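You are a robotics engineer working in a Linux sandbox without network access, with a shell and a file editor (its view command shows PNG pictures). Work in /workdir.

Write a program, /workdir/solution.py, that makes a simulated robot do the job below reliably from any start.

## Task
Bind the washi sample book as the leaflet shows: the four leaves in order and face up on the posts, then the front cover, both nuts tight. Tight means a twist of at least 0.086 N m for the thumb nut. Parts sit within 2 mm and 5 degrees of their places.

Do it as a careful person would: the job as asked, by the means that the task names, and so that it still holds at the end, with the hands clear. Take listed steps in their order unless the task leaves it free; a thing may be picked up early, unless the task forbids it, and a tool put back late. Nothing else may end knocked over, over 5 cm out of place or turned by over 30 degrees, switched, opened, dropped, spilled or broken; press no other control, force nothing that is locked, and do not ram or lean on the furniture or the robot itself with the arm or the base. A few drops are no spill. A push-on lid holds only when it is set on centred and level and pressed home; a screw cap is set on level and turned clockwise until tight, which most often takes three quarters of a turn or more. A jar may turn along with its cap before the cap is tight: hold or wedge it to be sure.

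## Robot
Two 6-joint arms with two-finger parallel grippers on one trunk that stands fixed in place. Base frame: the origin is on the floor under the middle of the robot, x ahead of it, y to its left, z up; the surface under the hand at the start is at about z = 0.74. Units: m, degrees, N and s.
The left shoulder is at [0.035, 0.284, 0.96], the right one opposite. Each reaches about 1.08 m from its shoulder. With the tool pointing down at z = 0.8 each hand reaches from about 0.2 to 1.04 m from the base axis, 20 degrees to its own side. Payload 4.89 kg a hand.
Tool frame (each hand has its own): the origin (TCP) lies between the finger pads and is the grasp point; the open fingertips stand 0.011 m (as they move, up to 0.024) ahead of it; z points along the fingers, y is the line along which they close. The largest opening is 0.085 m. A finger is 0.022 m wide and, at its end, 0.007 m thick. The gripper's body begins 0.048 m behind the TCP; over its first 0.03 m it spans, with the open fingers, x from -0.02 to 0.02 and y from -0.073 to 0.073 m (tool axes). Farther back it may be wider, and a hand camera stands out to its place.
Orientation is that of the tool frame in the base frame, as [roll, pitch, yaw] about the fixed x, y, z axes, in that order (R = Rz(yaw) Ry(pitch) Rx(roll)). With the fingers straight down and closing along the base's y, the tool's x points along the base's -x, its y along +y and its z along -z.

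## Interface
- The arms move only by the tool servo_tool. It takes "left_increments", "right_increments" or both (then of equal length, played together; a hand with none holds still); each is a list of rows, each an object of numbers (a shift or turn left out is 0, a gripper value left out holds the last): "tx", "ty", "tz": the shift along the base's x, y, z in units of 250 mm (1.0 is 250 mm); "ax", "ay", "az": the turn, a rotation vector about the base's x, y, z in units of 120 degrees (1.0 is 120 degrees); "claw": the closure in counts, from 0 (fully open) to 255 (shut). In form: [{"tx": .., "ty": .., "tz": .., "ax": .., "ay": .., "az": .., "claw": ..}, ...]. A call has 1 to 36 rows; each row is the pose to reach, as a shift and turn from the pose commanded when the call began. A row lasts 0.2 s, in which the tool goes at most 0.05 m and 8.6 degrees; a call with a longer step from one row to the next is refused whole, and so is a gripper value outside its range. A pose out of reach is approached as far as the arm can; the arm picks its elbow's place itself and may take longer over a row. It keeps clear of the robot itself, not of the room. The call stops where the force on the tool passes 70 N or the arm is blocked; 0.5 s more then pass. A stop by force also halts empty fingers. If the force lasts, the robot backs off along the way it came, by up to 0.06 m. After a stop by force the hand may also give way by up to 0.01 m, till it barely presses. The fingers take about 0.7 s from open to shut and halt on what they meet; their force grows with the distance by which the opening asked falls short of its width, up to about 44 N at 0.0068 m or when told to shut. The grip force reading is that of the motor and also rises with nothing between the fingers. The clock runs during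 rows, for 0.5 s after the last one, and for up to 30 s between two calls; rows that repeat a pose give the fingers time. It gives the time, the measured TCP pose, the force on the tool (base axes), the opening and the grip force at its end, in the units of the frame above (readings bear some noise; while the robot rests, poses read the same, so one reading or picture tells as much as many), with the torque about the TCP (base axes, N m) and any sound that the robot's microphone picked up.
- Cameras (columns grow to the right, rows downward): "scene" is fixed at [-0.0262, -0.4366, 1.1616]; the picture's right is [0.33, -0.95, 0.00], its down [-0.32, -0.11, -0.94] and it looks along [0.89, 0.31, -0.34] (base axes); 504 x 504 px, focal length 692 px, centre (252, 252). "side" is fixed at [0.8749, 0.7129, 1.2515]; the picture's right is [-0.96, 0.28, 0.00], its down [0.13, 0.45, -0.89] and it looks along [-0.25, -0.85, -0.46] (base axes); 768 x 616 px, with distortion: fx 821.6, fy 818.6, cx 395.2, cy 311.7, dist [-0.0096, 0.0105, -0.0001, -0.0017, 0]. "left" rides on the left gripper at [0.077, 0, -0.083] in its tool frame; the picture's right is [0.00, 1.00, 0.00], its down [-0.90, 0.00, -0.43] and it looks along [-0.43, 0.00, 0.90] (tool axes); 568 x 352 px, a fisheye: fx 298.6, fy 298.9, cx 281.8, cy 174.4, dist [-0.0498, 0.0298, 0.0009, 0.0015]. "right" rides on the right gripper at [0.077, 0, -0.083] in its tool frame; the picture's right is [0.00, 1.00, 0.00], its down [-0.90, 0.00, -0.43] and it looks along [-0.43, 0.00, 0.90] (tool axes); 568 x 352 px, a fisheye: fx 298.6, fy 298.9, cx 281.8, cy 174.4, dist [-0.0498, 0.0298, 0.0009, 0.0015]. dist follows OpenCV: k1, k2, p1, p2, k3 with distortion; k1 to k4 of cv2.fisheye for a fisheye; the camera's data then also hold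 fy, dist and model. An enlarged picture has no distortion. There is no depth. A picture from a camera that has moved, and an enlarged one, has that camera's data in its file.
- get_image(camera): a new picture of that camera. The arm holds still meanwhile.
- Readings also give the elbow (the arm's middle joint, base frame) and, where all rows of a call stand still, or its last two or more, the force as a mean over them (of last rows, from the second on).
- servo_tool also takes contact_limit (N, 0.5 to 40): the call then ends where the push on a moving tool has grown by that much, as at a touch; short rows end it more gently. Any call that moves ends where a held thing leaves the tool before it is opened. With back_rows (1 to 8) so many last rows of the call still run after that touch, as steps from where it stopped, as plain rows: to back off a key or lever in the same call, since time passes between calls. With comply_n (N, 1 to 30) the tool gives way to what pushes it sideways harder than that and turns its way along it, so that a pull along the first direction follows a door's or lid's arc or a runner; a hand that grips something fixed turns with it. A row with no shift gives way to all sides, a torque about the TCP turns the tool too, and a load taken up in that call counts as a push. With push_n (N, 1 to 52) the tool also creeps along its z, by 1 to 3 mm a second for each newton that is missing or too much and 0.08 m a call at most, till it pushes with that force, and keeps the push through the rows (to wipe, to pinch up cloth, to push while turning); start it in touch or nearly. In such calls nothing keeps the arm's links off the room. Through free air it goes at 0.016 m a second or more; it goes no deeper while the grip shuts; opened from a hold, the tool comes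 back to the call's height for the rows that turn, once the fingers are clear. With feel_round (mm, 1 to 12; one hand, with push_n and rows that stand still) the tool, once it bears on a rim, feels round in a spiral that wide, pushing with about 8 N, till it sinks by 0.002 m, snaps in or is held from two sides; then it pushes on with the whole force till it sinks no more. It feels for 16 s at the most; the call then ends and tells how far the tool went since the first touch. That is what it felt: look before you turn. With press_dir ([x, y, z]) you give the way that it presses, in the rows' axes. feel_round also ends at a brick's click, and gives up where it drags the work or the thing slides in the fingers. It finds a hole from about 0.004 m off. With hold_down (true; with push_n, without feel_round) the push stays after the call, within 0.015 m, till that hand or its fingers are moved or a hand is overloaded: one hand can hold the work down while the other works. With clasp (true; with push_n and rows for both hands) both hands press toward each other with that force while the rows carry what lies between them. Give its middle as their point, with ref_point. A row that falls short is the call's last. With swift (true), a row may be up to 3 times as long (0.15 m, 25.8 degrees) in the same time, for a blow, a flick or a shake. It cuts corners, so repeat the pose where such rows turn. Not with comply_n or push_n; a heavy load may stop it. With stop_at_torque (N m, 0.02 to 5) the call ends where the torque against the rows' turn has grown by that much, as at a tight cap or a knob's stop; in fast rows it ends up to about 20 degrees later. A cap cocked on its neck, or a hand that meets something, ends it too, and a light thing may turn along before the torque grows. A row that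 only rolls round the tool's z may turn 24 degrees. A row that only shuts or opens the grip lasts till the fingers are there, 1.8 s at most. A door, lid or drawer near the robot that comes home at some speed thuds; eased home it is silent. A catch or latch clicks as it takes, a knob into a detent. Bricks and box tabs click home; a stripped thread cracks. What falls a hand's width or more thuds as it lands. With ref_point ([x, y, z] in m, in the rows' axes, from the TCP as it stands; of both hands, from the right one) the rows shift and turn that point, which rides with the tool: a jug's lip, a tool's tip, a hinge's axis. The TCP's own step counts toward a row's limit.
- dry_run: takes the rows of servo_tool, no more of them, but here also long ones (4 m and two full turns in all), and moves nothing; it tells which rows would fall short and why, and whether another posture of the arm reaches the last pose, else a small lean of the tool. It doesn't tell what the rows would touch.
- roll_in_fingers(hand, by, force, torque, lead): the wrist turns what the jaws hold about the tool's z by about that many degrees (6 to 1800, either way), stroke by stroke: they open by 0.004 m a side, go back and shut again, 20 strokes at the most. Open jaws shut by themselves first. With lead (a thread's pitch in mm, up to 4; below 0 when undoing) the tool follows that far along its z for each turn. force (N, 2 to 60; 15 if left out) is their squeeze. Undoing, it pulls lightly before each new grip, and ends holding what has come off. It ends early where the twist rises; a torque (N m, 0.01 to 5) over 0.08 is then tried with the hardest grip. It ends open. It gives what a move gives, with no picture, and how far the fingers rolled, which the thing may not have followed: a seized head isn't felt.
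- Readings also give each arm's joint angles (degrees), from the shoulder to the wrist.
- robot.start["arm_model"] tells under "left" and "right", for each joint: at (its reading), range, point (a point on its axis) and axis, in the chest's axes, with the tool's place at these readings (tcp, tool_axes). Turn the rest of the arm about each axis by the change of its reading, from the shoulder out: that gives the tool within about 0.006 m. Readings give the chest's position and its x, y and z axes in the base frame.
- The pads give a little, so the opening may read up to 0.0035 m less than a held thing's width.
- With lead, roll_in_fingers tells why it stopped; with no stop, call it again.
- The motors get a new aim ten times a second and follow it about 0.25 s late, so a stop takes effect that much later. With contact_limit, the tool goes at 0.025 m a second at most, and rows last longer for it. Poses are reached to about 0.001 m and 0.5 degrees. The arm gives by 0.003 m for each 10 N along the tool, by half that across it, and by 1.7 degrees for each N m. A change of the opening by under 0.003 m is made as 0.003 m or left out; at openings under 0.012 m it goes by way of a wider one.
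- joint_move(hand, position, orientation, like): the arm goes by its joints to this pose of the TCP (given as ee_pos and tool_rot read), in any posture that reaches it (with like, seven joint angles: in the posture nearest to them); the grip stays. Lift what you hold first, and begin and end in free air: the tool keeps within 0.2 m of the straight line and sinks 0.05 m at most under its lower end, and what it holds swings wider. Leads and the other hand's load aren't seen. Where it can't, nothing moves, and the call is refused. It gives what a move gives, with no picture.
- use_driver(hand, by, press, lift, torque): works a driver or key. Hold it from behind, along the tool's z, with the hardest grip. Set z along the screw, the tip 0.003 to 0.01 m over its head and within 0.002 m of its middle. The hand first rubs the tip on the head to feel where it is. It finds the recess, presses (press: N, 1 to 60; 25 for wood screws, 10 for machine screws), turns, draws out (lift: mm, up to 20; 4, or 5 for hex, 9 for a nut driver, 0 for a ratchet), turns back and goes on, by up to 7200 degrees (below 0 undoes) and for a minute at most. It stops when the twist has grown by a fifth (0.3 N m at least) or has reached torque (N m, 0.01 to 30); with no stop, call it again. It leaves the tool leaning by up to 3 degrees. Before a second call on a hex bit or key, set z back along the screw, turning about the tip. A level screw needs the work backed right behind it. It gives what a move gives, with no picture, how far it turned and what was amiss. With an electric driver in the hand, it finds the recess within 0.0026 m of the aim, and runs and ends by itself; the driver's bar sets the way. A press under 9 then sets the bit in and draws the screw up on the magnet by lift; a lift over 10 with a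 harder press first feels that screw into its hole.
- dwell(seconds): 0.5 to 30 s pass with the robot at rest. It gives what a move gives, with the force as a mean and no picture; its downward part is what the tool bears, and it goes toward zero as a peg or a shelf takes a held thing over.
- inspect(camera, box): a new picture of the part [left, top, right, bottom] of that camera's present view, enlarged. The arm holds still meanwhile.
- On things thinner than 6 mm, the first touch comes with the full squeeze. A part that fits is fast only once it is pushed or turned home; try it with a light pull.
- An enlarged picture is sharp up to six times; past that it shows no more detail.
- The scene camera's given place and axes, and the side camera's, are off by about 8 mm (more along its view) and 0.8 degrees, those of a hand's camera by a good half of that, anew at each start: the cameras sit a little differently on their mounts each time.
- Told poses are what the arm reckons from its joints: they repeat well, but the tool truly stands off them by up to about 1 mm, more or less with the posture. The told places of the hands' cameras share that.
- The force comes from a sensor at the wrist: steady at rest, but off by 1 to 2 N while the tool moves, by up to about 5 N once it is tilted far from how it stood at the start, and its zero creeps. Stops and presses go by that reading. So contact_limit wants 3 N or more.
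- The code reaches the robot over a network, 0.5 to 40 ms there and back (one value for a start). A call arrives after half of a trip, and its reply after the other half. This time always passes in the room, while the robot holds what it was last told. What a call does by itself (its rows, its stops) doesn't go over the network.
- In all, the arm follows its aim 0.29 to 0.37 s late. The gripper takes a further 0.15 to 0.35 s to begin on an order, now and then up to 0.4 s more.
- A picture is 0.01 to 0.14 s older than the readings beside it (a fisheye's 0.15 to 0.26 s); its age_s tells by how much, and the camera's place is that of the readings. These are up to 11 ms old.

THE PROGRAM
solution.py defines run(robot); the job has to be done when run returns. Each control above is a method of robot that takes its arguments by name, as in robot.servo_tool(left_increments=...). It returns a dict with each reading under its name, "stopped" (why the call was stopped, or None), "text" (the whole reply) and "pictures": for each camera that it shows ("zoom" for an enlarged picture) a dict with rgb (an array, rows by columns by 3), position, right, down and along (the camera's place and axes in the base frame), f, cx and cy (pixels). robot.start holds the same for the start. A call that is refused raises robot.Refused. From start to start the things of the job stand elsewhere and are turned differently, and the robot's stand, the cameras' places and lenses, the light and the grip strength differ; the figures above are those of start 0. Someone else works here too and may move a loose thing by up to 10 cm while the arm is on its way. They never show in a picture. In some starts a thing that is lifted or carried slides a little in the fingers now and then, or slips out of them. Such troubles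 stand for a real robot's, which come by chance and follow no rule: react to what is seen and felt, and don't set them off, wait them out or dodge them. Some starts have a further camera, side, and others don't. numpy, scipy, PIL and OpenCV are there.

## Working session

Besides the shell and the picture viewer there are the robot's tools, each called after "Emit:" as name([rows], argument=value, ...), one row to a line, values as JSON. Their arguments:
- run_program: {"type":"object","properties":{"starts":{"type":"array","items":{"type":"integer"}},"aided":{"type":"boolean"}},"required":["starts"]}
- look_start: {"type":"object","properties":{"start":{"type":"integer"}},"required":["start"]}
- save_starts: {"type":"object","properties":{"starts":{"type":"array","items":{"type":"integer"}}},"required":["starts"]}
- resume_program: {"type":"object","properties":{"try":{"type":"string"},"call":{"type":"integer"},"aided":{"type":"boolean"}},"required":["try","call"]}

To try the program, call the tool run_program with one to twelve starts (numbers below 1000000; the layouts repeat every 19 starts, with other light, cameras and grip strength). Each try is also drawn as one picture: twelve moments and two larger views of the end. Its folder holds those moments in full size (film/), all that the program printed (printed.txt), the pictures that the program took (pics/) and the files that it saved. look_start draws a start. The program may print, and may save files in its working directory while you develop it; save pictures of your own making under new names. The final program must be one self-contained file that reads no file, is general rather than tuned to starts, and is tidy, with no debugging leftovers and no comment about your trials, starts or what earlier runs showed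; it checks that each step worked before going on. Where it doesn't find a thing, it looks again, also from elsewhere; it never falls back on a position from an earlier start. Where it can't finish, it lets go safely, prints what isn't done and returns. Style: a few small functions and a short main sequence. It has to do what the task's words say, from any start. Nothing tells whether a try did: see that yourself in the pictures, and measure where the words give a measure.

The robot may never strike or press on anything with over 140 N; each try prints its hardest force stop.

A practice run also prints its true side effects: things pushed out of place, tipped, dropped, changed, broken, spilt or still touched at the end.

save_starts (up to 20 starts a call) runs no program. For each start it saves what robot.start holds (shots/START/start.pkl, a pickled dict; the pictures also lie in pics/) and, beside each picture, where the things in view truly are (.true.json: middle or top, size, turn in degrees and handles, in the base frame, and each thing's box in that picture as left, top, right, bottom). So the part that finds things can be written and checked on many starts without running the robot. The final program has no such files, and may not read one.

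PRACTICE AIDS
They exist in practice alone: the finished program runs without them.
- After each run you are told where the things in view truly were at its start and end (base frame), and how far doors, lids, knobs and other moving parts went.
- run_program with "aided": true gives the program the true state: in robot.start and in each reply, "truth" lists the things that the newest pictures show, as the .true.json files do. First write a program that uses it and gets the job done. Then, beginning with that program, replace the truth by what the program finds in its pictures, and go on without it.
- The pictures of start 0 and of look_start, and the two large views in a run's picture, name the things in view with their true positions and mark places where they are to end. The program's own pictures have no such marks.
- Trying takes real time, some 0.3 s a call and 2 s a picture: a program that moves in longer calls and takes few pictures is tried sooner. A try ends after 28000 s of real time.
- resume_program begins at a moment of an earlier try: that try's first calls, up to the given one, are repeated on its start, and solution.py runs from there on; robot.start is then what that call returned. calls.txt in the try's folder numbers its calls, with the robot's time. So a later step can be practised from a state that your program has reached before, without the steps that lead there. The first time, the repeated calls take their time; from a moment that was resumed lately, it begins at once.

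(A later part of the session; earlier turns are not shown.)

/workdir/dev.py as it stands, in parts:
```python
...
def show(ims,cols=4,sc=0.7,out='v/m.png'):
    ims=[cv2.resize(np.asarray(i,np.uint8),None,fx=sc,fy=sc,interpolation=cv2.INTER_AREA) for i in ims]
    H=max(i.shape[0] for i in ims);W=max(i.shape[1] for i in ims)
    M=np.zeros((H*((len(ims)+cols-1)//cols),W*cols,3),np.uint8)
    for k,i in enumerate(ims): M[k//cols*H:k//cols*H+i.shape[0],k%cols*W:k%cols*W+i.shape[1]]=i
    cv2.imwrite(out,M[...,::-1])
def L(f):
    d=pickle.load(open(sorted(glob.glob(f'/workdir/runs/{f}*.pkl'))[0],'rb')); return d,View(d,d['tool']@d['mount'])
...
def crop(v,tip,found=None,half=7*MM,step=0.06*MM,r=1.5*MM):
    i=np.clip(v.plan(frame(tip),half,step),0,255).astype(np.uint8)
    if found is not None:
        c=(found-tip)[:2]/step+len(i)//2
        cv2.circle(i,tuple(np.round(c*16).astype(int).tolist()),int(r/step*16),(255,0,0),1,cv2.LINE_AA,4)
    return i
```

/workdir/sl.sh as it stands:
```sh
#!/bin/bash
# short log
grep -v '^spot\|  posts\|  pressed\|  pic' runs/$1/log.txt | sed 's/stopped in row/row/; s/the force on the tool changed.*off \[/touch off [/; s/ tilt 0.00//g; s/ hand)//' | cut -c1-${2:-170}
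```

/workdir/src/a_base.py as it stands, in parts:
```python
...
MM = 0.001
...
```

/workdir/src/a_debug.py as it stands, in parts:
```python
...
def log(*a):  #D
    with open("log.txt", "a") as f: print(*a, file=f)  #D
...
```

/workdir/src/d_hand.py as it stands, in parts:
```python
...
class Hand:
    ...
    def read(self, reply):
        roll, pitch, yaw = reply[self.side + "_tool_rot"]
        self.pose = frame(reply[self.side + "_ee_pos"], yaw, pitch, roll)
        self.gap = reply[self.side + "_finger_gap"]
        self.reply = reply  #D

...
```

View /workdir/runs/016_start2/film.png

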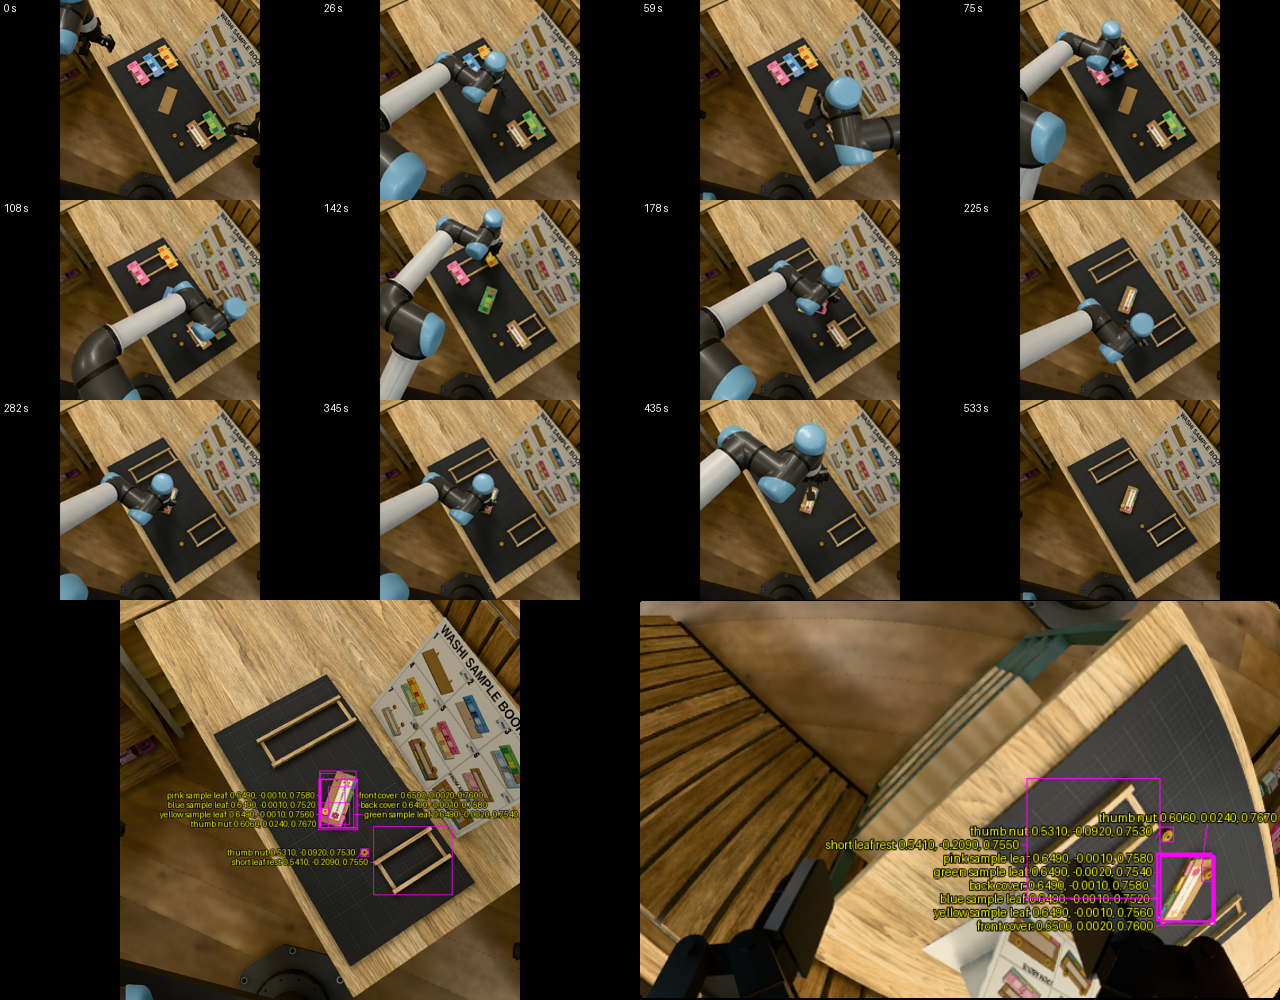

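```bash
cd /workdir && sed -n 216,228p runs/016_start2/log.txt | cut -c1-250; grep -n '' runs/016_start2/calls.txt | sed -n '218,236p' | cut -c1-260; cat > t6.py <<'E'
from dev import *
ims=[]
for n,g in (('p040',(447.7,-104.9,758.5)),('p044',(531,-92,758.5)),('p046',(531,-92,758.5))):
    d,v=L('016_start2/'+n); ims.append(d['rgb'])
for n,g in (('p040',(447.7,-104.9,758.5)),('p044',(531,-92,758.5)),('p046',(531,-92,758.5))):
    d,v=L('016_start2/'+n); g=np.array(g)*MM
    ims.append(crop(v,g,g,14*MM,0.05*MM,2.8*MM))
show(ims,3,0.8)
E
python3 t6.py
```

```text
  pic 40 pick_nut left 448.4 land [ 0.27  0.13 -0.2 ]
  nut (447.7 -104.9 758.5 yaw 0.00 tilt 0.00) -> (447.7 -104.9 759.6 yaw -0.00 tilt 0.93) [0.92 1.  ]
gripped thumb nut F [0.0, 0.0, 0.6] T [0.01, 0.02, 0.02] gap 0.0180 grip 19.3
   STOP left 458.7 stopped in row 8 (left hand): the held thing left the tool; the commanded pose is now the measured one off [-43.42 -15.59  -0.1 ] F [-0.2, -0.6, -0.2] T [0.07, -0.03, 0.0] gap 0.0149 grip 0.0
RECOVER
  pic 41 check_book left 461.6 land [-0.22 -0.19  0.1 ]
  measure front cover (649.5 2.7 761.2 yaw -6.39 tilt 0.00) [0.17 0.88 1.   1.   0.08 0.25] like 0.89 True
  posts [array([0.42, 1.  ], dtype=float32)]
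  post [-2.65 -0.55  0.  ] margin 2.43
  post [-0.4  0.6  0. ] margin 1.72
  book (646.5 10.4 750.3 yaw -7.36 tilt 0.00) -> (649.4 3.0 750.2 yaw -6.04 tilt 0.00)
  pic 42 survey left 465.0 land [0.3 0.3 0.1]
spot thumb nut [('(599.5 16.1 758.5 yaw 0.00 tilt 0.00)', 0.51, False)]
218:218 456.6 s servo_tool
219:219 458.7 s servo_tool
220:220 459.6 s servo_tool
221:221 461.6 s servo_tool
222:222 461.7 s inspect
223:223 465.0 s servo_tool
224:224 465.0 s get_image
225:225 468.9 s servo_tool
226:226 472.6 s servo_tool
227:227 472.6 s get_image
228:228 476.6 s servo_tool
229:229 480.9 s servo_tool
230:230 480.9 s inspect
231:231 484.6 s servo_tool
232:232 484.6 s get_image
233:233 489.0 s servo_tool
234:234 489.0 s inspect
235:235 490.7 s servo_tool
236:236 494.4 s servo_tool
```

View /workdir/v/m.png

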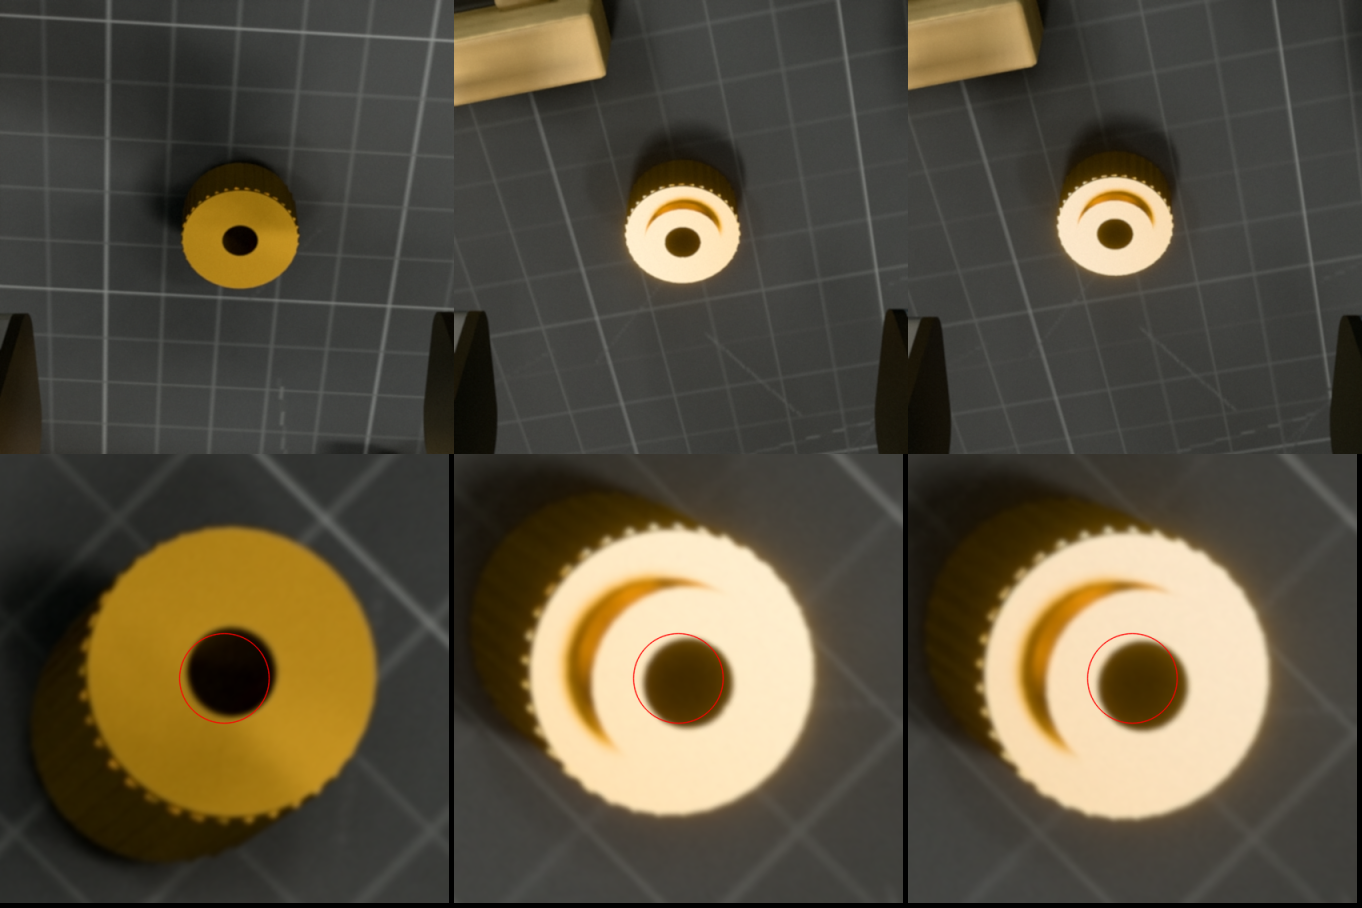

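```bash
cd /workdir && cat > st.sh <<'E'
#!/bin/bash
# one-line-per-event summary
for d in "$@"; do echo "== $d"; python3 - $d <<'P'
import sys,re
L=open(f'/workdir/runs/{sys.argv[1]}/log.txt').read().split('\n')
o=[]
for l in L:
    if l.startswith('calib'): o.append('cal%s(%s)'%(l[6],l.split('[')[-1].split()[1] if l.split('[')[-1].split() else ''))
    elif l.startswith('plan'): w=l.split(); o.append('| %s %s%s/%s'%(w[1],w[3][0],w[4],w[5]))
    elif l.startswith('held') and '->' in l:
        a,b=[[float(x) for x in re.findall(r'-?\d+\.\d+',p)] for p in l.split('->')]
        if abs(a[4]-b[4])>1.5 or max(abs(a[i]-b[i]) for i in range(3))>1.5: o.append('slide(%.0f,%.0f,%.0fdeg)'%(b[0]-a[0],b[2]-a[2],b[4]-a[4]))
    elif l.startswith('held'):
        a=[float(x) for x in re.findall(r'-?\d+\.\d+',l)]; o.append('h(%.1f,%.1f,%.1f,%.0f)'%(a[0],a[1],a[2],a[4]))
    elif l.startswith('lowered'): o.append('low'+l.split()[1])
    elif l.startswith('gripped thumb'): o.append('| nut')
    elif l.startswith('set sunk'): o.append('sunk'+l.split()[2])
    elif l.startswith('  turned'): w=l.split(); o.append('.' if w[2]=='False' and int(w[1])>290 else w[1]+w[2][0])
    elif l.startswith('nut over') and l.endswith('proofs 2'): o.append('seat'+l.split()[3])
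    elif 'held thing left' in l: o.append('SLIP@'+l.split()[2])
    elif 'SHORT' in l: o.append('SHORT@'+l.split()[2])
    elif 'STOP' in l and 'as much as was asked' not in l and 'torque grew' not in l: o.append('STOP@'+l.split()[2])
    elif l.startswith('RECOVER'): o.append('RECOVER')
    elif l.startswith('!'): o.append(l)
print(' '.join(o).replace('. .','..').replace('. .','..'))
P
done
E
chmod +x st.sh; ./st.sh 016_start{0,2,3,4,5,6}; ./sl.sh 016_start0 | grep 'calib\|aim\|on stack? (-\?[0-9]\.\|gripped\|STOP' | head -50
```

```text
== 016_start0
call(0.18) calr(0.23) | blue l180/0 low14.1 | green r0/0 slide(-0,2,2deg) low14.1 | yellow r0/15 low10.9 | pink l180/0 SLIP@197.2 low6.7 RECOVER | pink l180/0 | front l180/0 low6.7 | nut h(0.1,0.0,18.6,0) sunk1.76 ....... 44T 21T 4T seat0.37 | nut h(0.1,0.1,17.7,1) sunk1.55 ....... 57T 12T 6T seat0.65
== 016_start2
call(0.28) calr(0.09) | blue l180/0 low14.4 | green l180/0 low11.3 | yellow l180/0 slide(-0,1,2deg) low9.4 | pink l180/0 low8.7 | front l180/0 low7.4 | nut h(-0.3,-0.2,18.5,1) sunk2.11 ....... 32T 17T 2T seat-0.09 | nut SLIP@458.7 RECOVER
== 016_start3
call(0.29) calr(0.17) | blue l0/0 low13.6 | green r0/0 low13.1 | yellow r0/18 low1.3 low10.0 | pink l0/0 low7.9 | front l0/0 low8.0 | nut h(-0.3,-0.0,19.0,0) sunk1.93 ....... 35T 22T 25T seat0.07 | nut h(-0.4,-0.0,18.4,0) sunk2.00 ....... 38T 22T 25T seat0.44
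== 016_start4
call(0.24) calr(0.21) | blue l180/0 low13.5 | green r180/0 low12.2 | yellow l0/24 low9.5 | pink l180/0 low8.9 | front l180/0 low7.5 | nut h(-0.8,-0.1,18.8,0) sunk1.85 ....... 31T 15T 16T seat0.49 | nut h(-0.1,-0.1,17.7,0) sunk1.69 ....... 66T 12T 11T seat0.75
== 016_start5
call(0.21) calr(0.1) | blue l0/0 low14.4 | green r0/0 low12.6 | yellow l0/3 low11.5 | pink l0/0 low8.5 | front l0/0 low7.8 | nut h(-0.9,0.1,18.5,0) sunk2.20 ....... 33T 15T 7T seat0.52 | nut h(-0.0,-0.0,18.1,0) sunk1.18 h(-0.1,-0.0,18.3,0) sunk1.55 ....... 45T 9T 1T seat0.90
== 016_start6
call(0.13) calr(0.2) | blue l0/0 low13.2 | green r0/0 low11.9 | yellow r0/3 low9.9 | pink l0/0 low7.8 | front r0/0 low1.6 low7.0 | nut h(-0.2,-0.2,18.6,0) sunk1.90 ....... 41T 34T 4T seat0.59 | nut h(0.0,-0.2,17.8,0) sunk1.68 ....... 38T 20T 5T seat0.56
   STOP left 21.7 row 17 (left: touch off [-0.4   0.31 24.6 ] F [-0.3, -0.1, 1.3] T [0.01, -0.05, 0.01] gap 0.0185 grip 0.0
calib left [ 0.4  -2.51 -5.95] [-0.14 -0.21 -0.2 ] (758.0 -14.4 751.3 yaw 111.90 tilt 0.18) [0.09 0.18 0.61]
   STOP right 49.3 row 17 (right: touch off [ 0.15  0.15 24.3 ] F [1.2, 0.8, 0.8] T [-0.09, 0.13, 0.0] gap 0.0185 grip 0.1
calib right [-4.35  3.35 -1.26] [ 0.04 -0.28 -0.11] (757.8 -14.7 751.0 yaw 112.14) [0.1  0.23 0.46]
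gripped blue leaf F [0.0, -0.8, 0.5] T [0.11, 0.01, 0.01] gap 0.0500 grip 16.6
   aim [0.29 0.   0.  ] yaw 0.09
on stack? (0.4 -0.4 0.3 yaw -0.19)
gripped green leaf F [0.3, -0.2, 0.6] T [0.01, 0.06, 0.02] gap 0.0500 grip 16.9
   aim [-0.58 -0.62  0.1 ] yaw 0.15
   aim [-0.08  0.78 -0.2 ] yaw 0.15
   aim [ 0.42 -0.22 -0.1 ] yaw 0.15
on stack? (0.5 -0.1 0.6 yaw -0.20)
gripped yellow leaf F [0.7, -0.4, 1.3] T [0.02, 0.14, 0.02] gap 0.0500 grip 16.8
   aim [-0.36  0.16 -0.32] yaw -0.22
on stack? (-0.8 0.0 0.4 yaw -0.27)
gripped pink leaf F [-0.3, -0.1, 0.1] T [0.01, -0.05, 0.01] gap 0.0500 grip 16.9
   STOP left 197.2 row 8 (left: the held thing left the tool; the commanded pose is now the measured one off [ 0.26  0.2  -0.58] F [0.6, 0.3, 0.2] T [-0.05, 0.09, 0.01] g
   aim [-0.28 -0.2  -6.92] yaw -0.13
on stack? (0.8 0.8 0.8 yaw 0.10)
gripped front cover F [-0.1, 0.4, 0.6] T [-0.07, -0.01, 0.0] gap 0.0500 grip 20.8
   aim [-0.1  -0.02  0.15] yaw -0.11
on stack? (-0.6 -0.4 0.7 yaw -0.08)
gripped thumb nut F [-0.1, -0.1, 0.6] T [0.0, 0.0, 0.01] gap 0.0176 grip 16.7
   aim [ 0.03 -0.3  -0.14] yaw 0.00
   STOP left 336.6 row 8 (left: touch off [0.12 0.12 3.74] F [0.0, -0.1, 0.8] T [0.01, -0.02, 0.02] gap 0.0176 grip 17.1
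   STOP left 501.7 row 6 (left: the torque grew by the amount asked; the commanded pose is now the measured one off [-0.21  0.14  4.56] F [0.4, 0.1, 0.0] T [-0.02, 0.04, 
   STOP left 514.7 row 8 (left: the torque grew by the amount asked; the commanded pose is now the measured one off [ 0.06 -0.04  6.45] F [-0.5, -0.1, 0.9] T [-0.01, -0.0
   STOP left 524.9 row 3 (left: the torque grew by the amount asked; the commanded pose is now the measured one off [ 0.51 -0.7   6.2 ] F [-0.2, 0.3, 0.8] T [-0.05, 0.02,
gripped thumb nut F [0.4, 0.0, 0.4] T [-0.01, 0.05, 0.01] gap 0.0181 grip 17.0
   aim [-0.24 -0.11  0.35] yaw -0.50
   STOP left 566.7 row 7 (left: touch off [0.01 0.24 3.95] F [0.2, -0.4, 0.5] T [0.03, 0.0, 0.01] gap 0.0181 grip 17.4
   STOP left 735.8 row 9 (left: the torque grew by the amount asked; the commanded pose is now the measured one off [-0.4  -0.42  3.23] F [0.3, 0.1, 0.2] T [-0.04, -0.05,
   STOP left 748.2 row 6 (left: the torque grew by the amount asked; the commanded pose is now the measured one off [-0.39 -0.48  7.37] F [0.2, 0.1, 0.4] T [-0.01, -0.02,
   STOP left 758.6 row 3 (left: the torque grew by the amount asked; the commanded pose is now the measured one off [ 0.91 -0.08  6.02] F [-0.2, 0.5, 1.0] T [-0.03, -0.08
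```

Emit:
run_program(starts=[7,8,9,10,11,12,13,14,15,16,17,18])

```text
start 7: the program ran to its end; ended at 319 s after 153 calls; force stops 0; side effects: none; picture: runs/017_start7/film.png
truly, at the start (base frame, m): back cover middle [0.711, 0.125, 0.758], turned 145.0 degrees; blue sample leaf middle [0.849, 0.232, 0.763], turned -133.0 degrees; green sample leaf middle [0.605, -0.132, 0.763], turned -138.0 degrees; yellow sample leaf middle [0.913, 0.169, 0.763], turned -137.0 degrees; pink sample leaf middle [0.786, 0.296, 0.763], turned -132.0 degrees; front cover middle [0.544, -0.071, 0.763], turned -133.0 degrees; thumb nut middle [0.513, 0.025, 0.753], turned -135.0 degrees; thumb nut middle [0.45, -0.028, 0.753], turned 45.0 degrees; short leaf rest middle [0.576, -0.103, 0.755], turned -135.0 degrees; sample book leaflet middle [0.829, -0.174, 0.873], turned -139.0 degrees; black work mat middle [0.672, 0.106, 0.744], turned -135.0 degrees; long leaf rest middle [0.852, 0.23, 0.755], turned -135.0 degrees
truly, at the end (base frame, m): back cover middle [0.711, 0.125, 0.758], turned 145.0 degrees; blue sample leaf middle [0.711, 0.124, 0.752], turned 146.0 degrees; green sample leaf middle [0.711, 0.125, 0.754], turned 145.0 degrees; yellow sample leaf middle [0.858, 0.169, 0.763], turned -168.0 degrees; pink sample leaf middle [0.786, 0.295, 0.763], turned -132.0 degrees; front cover middle [0.544, -0.071, 0.763], turned -133.0 degrees; thumb nut middle [0.513, 0.025, 0.753], turned -135.0 degrees; thumb nut middle [0.45, -0.028, 0.753], turned 45.0 degrees; short leaf rest middle [0.576, -0.103, 0.755], turned -135.0 degrees
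Not finished: the yellow leaf could not be put on the posts

start 8: the program ran to its end; ended at 769 s after 380 calls; force stops 0; side effects: none; picture: runs/017_start8/film.png
truly, at the start (base frame, m): back cover middle [0.672, 0.024, 0.758], turned -134.0 degrees; blue sample leaf middle [0.836, 0.165, 0.763], turned -132.0 degrees; green sample leaf middle [0.598, -0.203, 0.763], turned -137.0 degrees; yellow sample leaf middle [0.9, 0.102, 0.763], turned -136.0 degrees; pink sample leaf middle [0.771, 0.227, 0.763], turned -131.0 degrees; front cover middle [0.536, -0.144, 0.763], turned -132.0 degrees; thumb nut middle [0.484, -0.041, 0.753], turned 134.0 degrees; thumb nut middle [0.461, -0.076, 0.753], turned 98.0 degrees; short leaf rest middle [0.569, -0.175, 0.755], turned -134.0 degrees; sample book leaflet middle [0.894, -0.165, 0.873], turned -133.0 degrees; long leaf rest middle [0.839, 0.162, 0.755], turned -134.0 degrees; black work mat middle [0.66, 0.035, 0.744], turned -134.0 degrees
truly, at the end (base frame, m): back cover middle [0.68, 0.022, 0.758], turned -138.0 degrees; blue sample leaf middle [0.68, 0.022, 0.752], turned -138.0 degrees; green sample leaf middle [0.68, 0.022, 0.754], turned -139.0 degrees; yellow sample leaf middle [0.68, 0.022, 0.756], turned -138.0 degrees; pink sample leaf middle [0.681, 0.022, 0.758], turned -138.0 degrees; front cover middle [0.683, 0.019, 0.76], turned -139.0 degrees; thumb nut middle [0.726, 0.037, 0.767], turned 118.0 degrees; thumb nut middle [0.659, -0.023, 0.767], turned 31.0 degrees; short leaf rest middle [0.569, -0.175, 0.755], turned -134.0 degrees
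The book is bound and both nuts are tight.

start 9: the program ran to its end; ended at 250 s after 114 calls; force stops 0; side effects: none; picture: runs/017_start9/film.png
truly, at the start (base frame, m): back cover middle [0.639, -0.011, 0.758], turned -134.0 degrees; blue sample leaf middle [0.803, 0.129, 0.763], turned -132.0 degrees; green sample leaf middle [0.565, -0.239, 0.763], turned -137.0 degrees; yellow sample leaf middle [0.868, 0.067, 0.763], turned -136.0 degrees; pink sample leaf middle [0.738, 0.192, 0.763], turned -131.0 degrees; front cover middle [0.503, -0.179, 0.763], turned -132.0 degrees; thumb nut middle [0.47, -0.084, 0.753], turned -134.0 degrees; thumb nut middle [0.425, -0.131, 0.753], turned -134.0 degrees; short leaf rest middle [0.536, -0.211, 0.755], turned -134.0 degrees; black work mat middle [0.628, 0.0, 0.744], turned -134.0 degrees; sample book leaflet middle [0.9, -0.188, 0.873], turned -129.0 degrees; long leaf rest middle [0.806, 0.127, 0.755], turned -134.0 degrees
truly, at the end (base frame, m): back cover middle [0.638, -0.01, 0.758], turned -133.0 degrees; blue sample leaf middle [0.628, 0.065, 0.749], turned -134.0 degrees; green sample leaf middle [0.565, -0.239, 0.763], turned -137.0 degrees; yellow sample leaf middle [0.868, 0.067, 0.763], turned -136.0 degrees; pink sample leaf middle [0.738, 0.192, 0.763], turned -131.0 degrees; front cover middle [0.503, -0.179, 0.763], turned -132.0 degrees; thumb nut middle [0.47, -0.084, 0.753], turned -134.0 degrees; thumb nut middle [0.425, -0.131, 0.753], turned -134.0 degrees; short leaf rest middle [0.536, -0.211, 0.755], turned -134.0 degrees
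Not finished: the blue leaf could not be put on the posts

start 10: the program ran to its end; ended at 712 s after 331 calls; force stops 0; side effects: none; picture: runs/017_start10/film.png
truly, at the start (base frame, m): back cover middle [0.678, 0.005, 0.758], turned 7.0 degrees; blue sample leaf middle [0.819, 0.149, 0.763], turned -133.0 degrees; green sample leaf middle [0.578, -0.217, 0.763], turned -138.0 degrees; yellow sample leaf middle [0.884, 0.086, 0.763], turned -137.0 degrees; pink sample leaf middle [0.755, 0.212, 0.763], turned -132.0 degrees; front cover middle [0.517, -0.157, 0.763], turned -133.0 degrees; thumb nut middle [0.484, -0.061, 0.753], turned -135.0 degrees; thumb nut middle [0.439, -0.108, 0.753], turned -135.0 degrees; long leaf rest middle [0.822, 0.146, 0.755], turned -135.0 degrees; sample book leaflet middle [0.761, -0.279, 0.873], turned -136.0 degrees; black work mat middle [0.643, 0.021, 0.744], turned -135.0 degrees; short leaf rest middle [0.549, -0.188, 0.755], turned -135.0 degrees
truly, at the end (base frame, m): back cover middle [0.687, 0.005, 0.758], turned 2.0 degrees; blue sample leaf middle [0.688, 0.005, 0.752], turned 2.0 degrees; green sample leaf middle [0.688, 0.005, 0.754], turned 2.0 degrees; yellow sample leaf middle [0.688, 0.005, 0.756], turned 1.0 degrees; pink sample leaf middle [0.687, 0.005, 0.758], turned 1.0 degrees; front cover middle [0.687, 0.009, 0.76], turned 2.0 degrees; thumb nut middle [0.642, 0.023, 0.767], turned 115.0 degrees; thumb nut middle [0.732, 0.027, 0.767], turned -179.0 degrees; short leaf rest middle [0.549, -0.188, 0.755], turned -135.0 degrees; sample book leaflet middle [0.761, -0.279, 0.873], turned -136.0 degrees
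The book is bound and both nuts are tight.

start 11: the program ran to its end; ended at 261 s after 115 calls; force stops 0; side effects: none; picture: runs/017_start11/film.png
truly, at the start (base frame, m): back cover middle [0.649, -0.058, 0.758], turned 138.0 degrees; blue sample leaf middle [0.786, 0.037, 0.763], turned -134.0 degrees; green sample leaf middle [0.537, -0.324, 0.763], turned -139.0 degrees; yellow sample leaf middle [0.849, -0.028, 0.763], turned -138.0 degrees; pink sample leaf middle [0.723, 0.101, 0.763], turned -133.0 degrees; front cover middle [0.477, -0.263, 0.763], turned -134.0 degrees; thumb nut middle [0.447, -0.167, 0.753], turned -136.0 degrees; thumb nut middle [0.422, -0.202, 0.753], turned 35.0 degrees; short leaf rest middle [0.509, -0.295, 0.755], turned -136.0 degrees; black work mat middle [0.607, -0.088, 0.744], turned -136.0 degrees; long leaf rest middle [0.789, 0.034, 0.755], turned -136.0 degrees; sample book leaflet middle [0.903, -0.264, 0.873], turned -144.0 degrees
truly, at the end (base frame, m): back cover middle [0.649, -0.058, 0.758], turned 138.0 degrees; blue sample leaf middle [0.763, 0.025, 0.763], turned -159.0 degrees; green sample leaf middle [0.537, -0.324, 0.763], turned -139.0 degrees; yellow sample leaf middle [0.849, -0.028, 0.763], turned -138.0 degrees; pink sample leaf middle [0.715, 0.094, 0.763], turned -138.0 degrees; front cover middle [0.477, -0.263, 0.763], turned -134.0 degrees; thumb nut middle [0.447, -0.167, 0.753], turned -136.0 degrees; thumb nut middle [0.422, -0.202, 0.753], turned 35.0 degrees; short leaf rest middle [0.509, -0.295, 0.755], turned -136.0 degrees
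Not finished: the blue leaf could not be put on the posts

start 12: the program ran to its end; ended at 704 s after 344 calls; force stops 0; side effects: none; picture: runs/017_start12/film.png
truly, at the start (base frame, m): back cover middle [0.718, -0.082, 0.758], turned -135.0 degrees; blue sample leaf middle [0.885, 0.056, 0.763], turned -133.0 degrees; green sample leaf middle [0.641, -0.308, 0.763], turned -138.0 degrees; yellow sample leaf middle [0.948, -0.008, 0.763], turned -137.0 degrees; pink sample leaf middle [0.821, 0.119, 0.763], turned -132.0 degrees; front cover middle [0.58, -0.248, 0.763], turned -133.0 degrees; thumb nut middle [0.561, -0.139, 0.753], turned 68.0 degrees; thumb nut middle [0.537, -0.187, 0.753], turned 17.0 degrees; short leaf rest middle [0.612, -0.279, 0.755], turned -135.0 degrees; sample book leaflet middle [0.892, -0.319, 0.873], turned -131.0 degrees; black work mat middle [0.707, -0.071, 0.744], turned -135.0 degrees
truly, at the end (base frame, m): back cover middle [0.73, -0.082, 0.758], turned -133.0 degrees; blue sample leaf middle [0.731, -0.082, 0.752], turned -133.0 degrees; green sample leaf middle [0.731, -0.082, 0.754], turned -133.0 degrees; yellow sample leaf middle [0.731, -0.082, 0.756], turned -133.0 degrees; pink sample leaf middle [0.73, -0.082, 0.758], turned -133.0 degrees; front cover middle [0.734, -0.085, 0.76], turned -132.0 degrees; thumb nut middle [0.776, -0.063, 0.767], turned 3.0 degrees; thumb nut middle [0.715, -0.129, 0.767], turned -41.0 degrees; short leaf rest middle [0.612, -0.279, 0.755], turned -135.0 degrees
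The book is bound and both nuts are tight.

start 13: the program ran to its end; ended at 128 s after 52 calls; force stops 0; side effects: none; picture: runs/017_start13/film.png
truly, at the start (base frame, m): back cover middle [0.64, -0.053, 0.758], turned 165.0 degrees; blue sample leaf middle [0.813, 0.068, 0.763], turned -132.0 degrees; green sample leaf middle [0.574, -0.299, 0.763], turned -137.0 degrees; yellow sample leaf middle [0.878, 0.006, 0.763], turned -136.0 degrees; pink sample leaf middle [0.748, 0.131, 0.763], turned -131.0 degrees; front cover middle [0.512, -0.239, 0.763], turned -132.0 degrees; thumb nut middle [0.479, -0.12, 0.753], turned 4.0 degrees; thumb nut middle [0.434, -0.191, 0.753], turned -134.0 degrees; sample book leaflet middle [0.83, -0.315, 0.873], turned -140.0 degrees; short leaf rest middle [0.545, -0.271, 0.755], turned -134.0 degrees; black work mat middle [0.637, -0.061, 0.744], turned -134.0 degrees; long leaf rest middle [0.816, 0.065, 0.755], turned -134.0 degrees
truly, at the end (base frame, m): back cover middle [0.64, -0.053, 0.758], turned 165.0 degrees; blue sample leaf middle [0.813, 0.068, 0.763], turned -132.0 degrees; green sample leaf middle [0.574, -0.299, 0.763], turned -137.0 degrees; yellow sample leaf middle [0.878, 0.006, 0.763], turned -136.0 degrees; pink sample leaf middle [0.748, 0.131, 0.763], turned -131.0 degrees; front cover middle [0.512, -0.239, 0.763], turned -132.0 degrees; thumb nut middle [0.479, -0.12, 0.753], turned 4.0 degrees; thumb nut middle [0.434, -0.191, 0.753], turned -134.0 degrees; short leaf rest middle [0.545, -0.271, 0.755], turned -134.0 degrees
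Not finished: the back cover was not found

start 14: the program ran to its end; ended at 794 s after 389 calls; force stops 0; side effects: none; picture: runs/017_start14/film.png
truly, at the start (base frame, m): back cover middle [0.723, 0.067, 0.758], turned -8.0 degrees; blue sample leaf middle [0.885, 0.197, 0.763], turned -133.0 degrees; green sample leaf middle [0.641, -0.167, 0.763], turned -138.0 degrees; yellow sample leaf middle [0.948, 0.134, 0.763], turned -137.0 degrees; pink sample leaf middle [0.821, 0.261, 0.763], turned -132.0 degrees; front cover middle [0.58, -0.106, 0.763], turned -133.0 degrees; thumb nut middle [0.564, -0.008, 0.753], turned 49.0 degrees; thumb nut middle [0.522, -0.035, 0.753], turned -150.0 degrees; short leaf rest middle [0.612, -0.138, 0.755], turned -135.0 degrees; sample book leaflet middle [0.952, -0.148, 0.873], turned -123.0 degrees; black work mat middle [0.707, 0.071, 0.744], turned -135.0 degrees
truly, at the end (base frame, m): back cover middle [0.73, 0.07, 0.758], turned -5.0 degrees; blue sample leaf middle [0.729, 0.071, 0.752], turned -5.0 degrees; green sample leaf middle [0.729, 0.07, 0.754], turned -6.0 degrees; yellow sample leaf middle [0.729, 0.07, 0.756], turned -6.0 degrees; pink sample leaf middle [0.729, 0.07, 0.758], turned -6.0 degrees; front cover middle [0.73, 0.074, 0.76], turned -6.0 degrees; thumb nut middle [0.776, 0.086, 0.767], turned 160.0 degrees; thumb nut middle [0.687, 0.094, 0.767], turned -31.0 degrees; short leaf rest middle [0.612, -0.138, 0.755], turned -135.0 degrees
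The book is bound and both nuts are tight.

start 15: the program ran to its end; ended at 671 s after 339 calls; force stops 0; side effects: none; picture: runs/017_start15/film.png
truly, at the start (base frame, m): back cover middle [0.655, 0.007, 0.758], turned -135.0 degrees; blue sample leaf middle [0.82, 0.145, 0.763], turned -133.0 degrees; green sample leaf middle [0.578, -0.219, 0.763], turned -138.0 degrees; yellow sample leaf middle [0.884, 0.082, 0.763], turned -137.0 degrees; pink sample leaf middle [0.756, 0.209, 0.763], turned -132.0 degrees; front cover middle [0.517, -0.159, 0.763], turned -133.0 degrees; thumb nut middle [0.484, -0.064, 0.753], turned -135.0 degrees; thumb nut middle [0.46, -0.111, 0.753], turned -136.0 degrees; short leaf rest middle [0.549, -0.191, 0.755], turned -135.0 degrees; sample book leaflet middle [0.917, -0.172, 0.873], turned -129.0 degrees; black work mat middle [0.643, 0.018, 0.744], turned -135.0 degrees; long leaf rest middle [0.823, 0.143, 0.755], turned -135.0 degrees
truly, at the end (base frame, m): back cover middle [0.656, 0.011, 0.758], turned -132.0 degrees; blue sample leaf middle [0.656, 0.011, 0.752], turned -131.0 degrees; green sample leaf middle [0.656, 0.011, 0.754], turned -131.0 degrees; yellow sample leaf middle [0.656, 0.011, 0.756], turned -131.0 degrees; pink sample leaf middle [0.657, 0.011, 0.758], turned -133.0 degrees; front cover middle [0.659, 0.009, 0.76], turned -133.0 degrees; thumb nut middle [0.701, 0.031, 0.767], turned -149.0 degrees; thumb nut middle [0.641, -0.035, 0.767], turned 156.0 degrees; short leaf rest middle [0.549, -0.19, 0.755], turned -135.0 degrees
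The book is bound and both nuts are tight.

start 16: the program ran to its end; ended at 247 s after 105 calls; force stops 0; side effects: none; picture: runs/017_start16/film.png
truly, at the start (base frame, m): back cover middle [0.665, -0.064, 0.758], turned 57.0 degrees; blue sample leaf middle [0.814, 0.056, 0.763], turned -133.0 degrees; green sample leaf middle [0.57, -0.308, 0.763], turned -138.0 degrees; yellow sample leaf middle [0.878, -0.008, 0.763], turned -137.0 degrees; pink sample leaf middle [0.75, 0.119, 0.763], turned -132.0 degrees; front cover middle [0.509, -0.248, 0.763], turned -133.0 degrees; thumb nut middle [0.477, -0.152, 0.753], turned -135.0 degrees; thumb nut middle [0.442, -0.166, 0.753], turned -90.0 degrees; long leaf rest middle [0.817, 0.053, 0.755], turned -135.0 degrees; black work mat middle [0.636, -0.071, 0.744], turned -135.0 degrees; short leaf rest middle [0.541, -0.279, 0.755], turned -135.0 degrees; sample book leaflet middle [0.912, -0.257, 0.873], turned -144.0 degrees
truly, at the end (base frame, m): back cover middle [0.665, -0.064, 0.758], turned 57.0 degrees; blue sample leaf middle [0.743, -0.089, 0.749], turned 57.0 degrees; green sample leaf middle [0.57, -0.308, 0.763], turned -138.0 degrees; yellow sample leaf middle [0.878, -0.008, 0.763], turned -137.0 degrees; pink sample leaf middle [0.75, 0.119, 0.763], turned -132.0 degrees; front cover middle [0.509, -0.248, 0.763], turned -133.0 degrees; thumb nut middle [0.477, -0.152, 0.753], turned -135.0 degrees; thumb nut middle [0.442, -0.166, 0.753], turned -90.0 degrees; short leaf rest middle [0.541, -0.279, 0.755], turned -135.0 degrees
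Not finished: the blue leaf could not be put on the posts

start 17: the program ran to its end; ended at 795 s after 379 calls; force stops 0; side effects: none; picture: runs/017_start17/film.png
truly, at the start (base frame, m): back cover middle [0.709, 0.031, 0.758], turned -125.0 degrees; blue sample leaf middle [0.849, 0.162, 0.763], turned -133.0 degrees; green sample leaf middle [0.605, -0.202, 0.763], turned -138.0 degrees; yellow sample leaf middle [0.913, 0.098, 0.763], turned -137.0 degrees; pink sample leaf middle [0.785, 0.225, 0.763], turned -132.0 degrees; front cover middle [0.544, -0.141, 0.763], turned -133.0 degrees; thumb nut middle [0.513, -0.046, 0.753], turned -135.0 degrees; thumb nut middle [0.484, -0.094, 0.753], turned -73.0 degrees; short leaf rest middle [0.576, -0.173, 0.755], turned -135.0 degrees; black work mat middle [0.672, 0.035, 0.744], turned -135.0 degrees; sample book leaflet middle [0.899, -0.157, 0.873], turned -133.0 degrees; long leaf rest middle [0.852, 0.159, 0.755], turned -135.0 degrees
truly, at the end (base frame, m): back cover middle [0.718, 0.033, 0.758], turned -128.0 degrees; blue sample leaf middle [0.719, 0.032, 0.752], turned -128.0 degrees; green sample leaf middle [0.718, 0.033, 0.754], turned -128.0 degrees; yellow sample leaf middle [0.718, 0.033, 0.756], turned -128.0 degrees; pink sample leaf middle [0.718, 0.033, 0.758], turned -128.0 degrees; front cover middle [0.721, 0.03, 0.76], turned -129.0 degrees; thumb nut middle [0.706, -0.015, 0.767], turned -63.0 degrees; thumb nut middle [0.762, 0.056, 0.767], turned -76.0 degrees; short leaf rest middle [0.577, -0.173, 0.755], turned -135.0 degrees
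The book is bound and both nuts are tight.

start 18: the program ran to its end; ended at 703 s after 341 calls; force stops 0; side effects: none; picture: runs/017_start18/film.png
truly, at the start (base frame, m): back cover middle [0.686, -0.029, 0.758], turned 16.0 degrees; blue sample leaf middle [0.849, 0.091, 0.763], turned -133.0 degrees; green sample leaf middle [0.605, -0.273, 0.763], turned -138.0 degrees; yellow sample leaf middle [0.913, 0.027, 0.763], turned -137.0 degrees; pink sample leaf middle [0.785, 0.155, 0.763], turned -132.0 degrees; front cover middle [0.544, -0.212, 0.763], turned -133.0 degrees; thumb nut middle [0.513, -0.117, 0.753], turned -135.0 degrees; thumb nut middle [0.473, -0.131, 0.753], turned -115.0 degrees; black work mat middle [0.672, -0.035, 0.744], turned -135.0 degrees; long leaf rest middle [0.852, 0.088, 0.755], turned -135.0 degrees; short leaf rest middle [0.576, -0.244, 0.755], turned -135.0 degrees
truly, at the end (base frame, m): back cover middle [0.7, -0.023, 0.758], turned 9.0 degrees; blue sample leaf middle [0.699, -0.022, 0.752], turned 9.0 degrees; green sample leaf middle [0.7, -0.023, 0.754], turned 8.0 degrees; yellow sample leaf middle [0.699, -0.022, 0.756], turned 8.0 degrees; pink sample leaf middle [0.7, -0.023, 0.758], turned 8.0 degrees; front cover middle [0.699, -0.019, 0.76], turned 8.0 degrees; thumb nut middle [0.741, 0.004, 0.767], turned 125.0 degrees; thumb nut middle [0.652, -0.01, 0.767], turned 145.0 degrees; short leaf rest middle [0.577, -0.244, 0.755], turned -135.0 degrees
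The book is bound and both nuts are tight.
```

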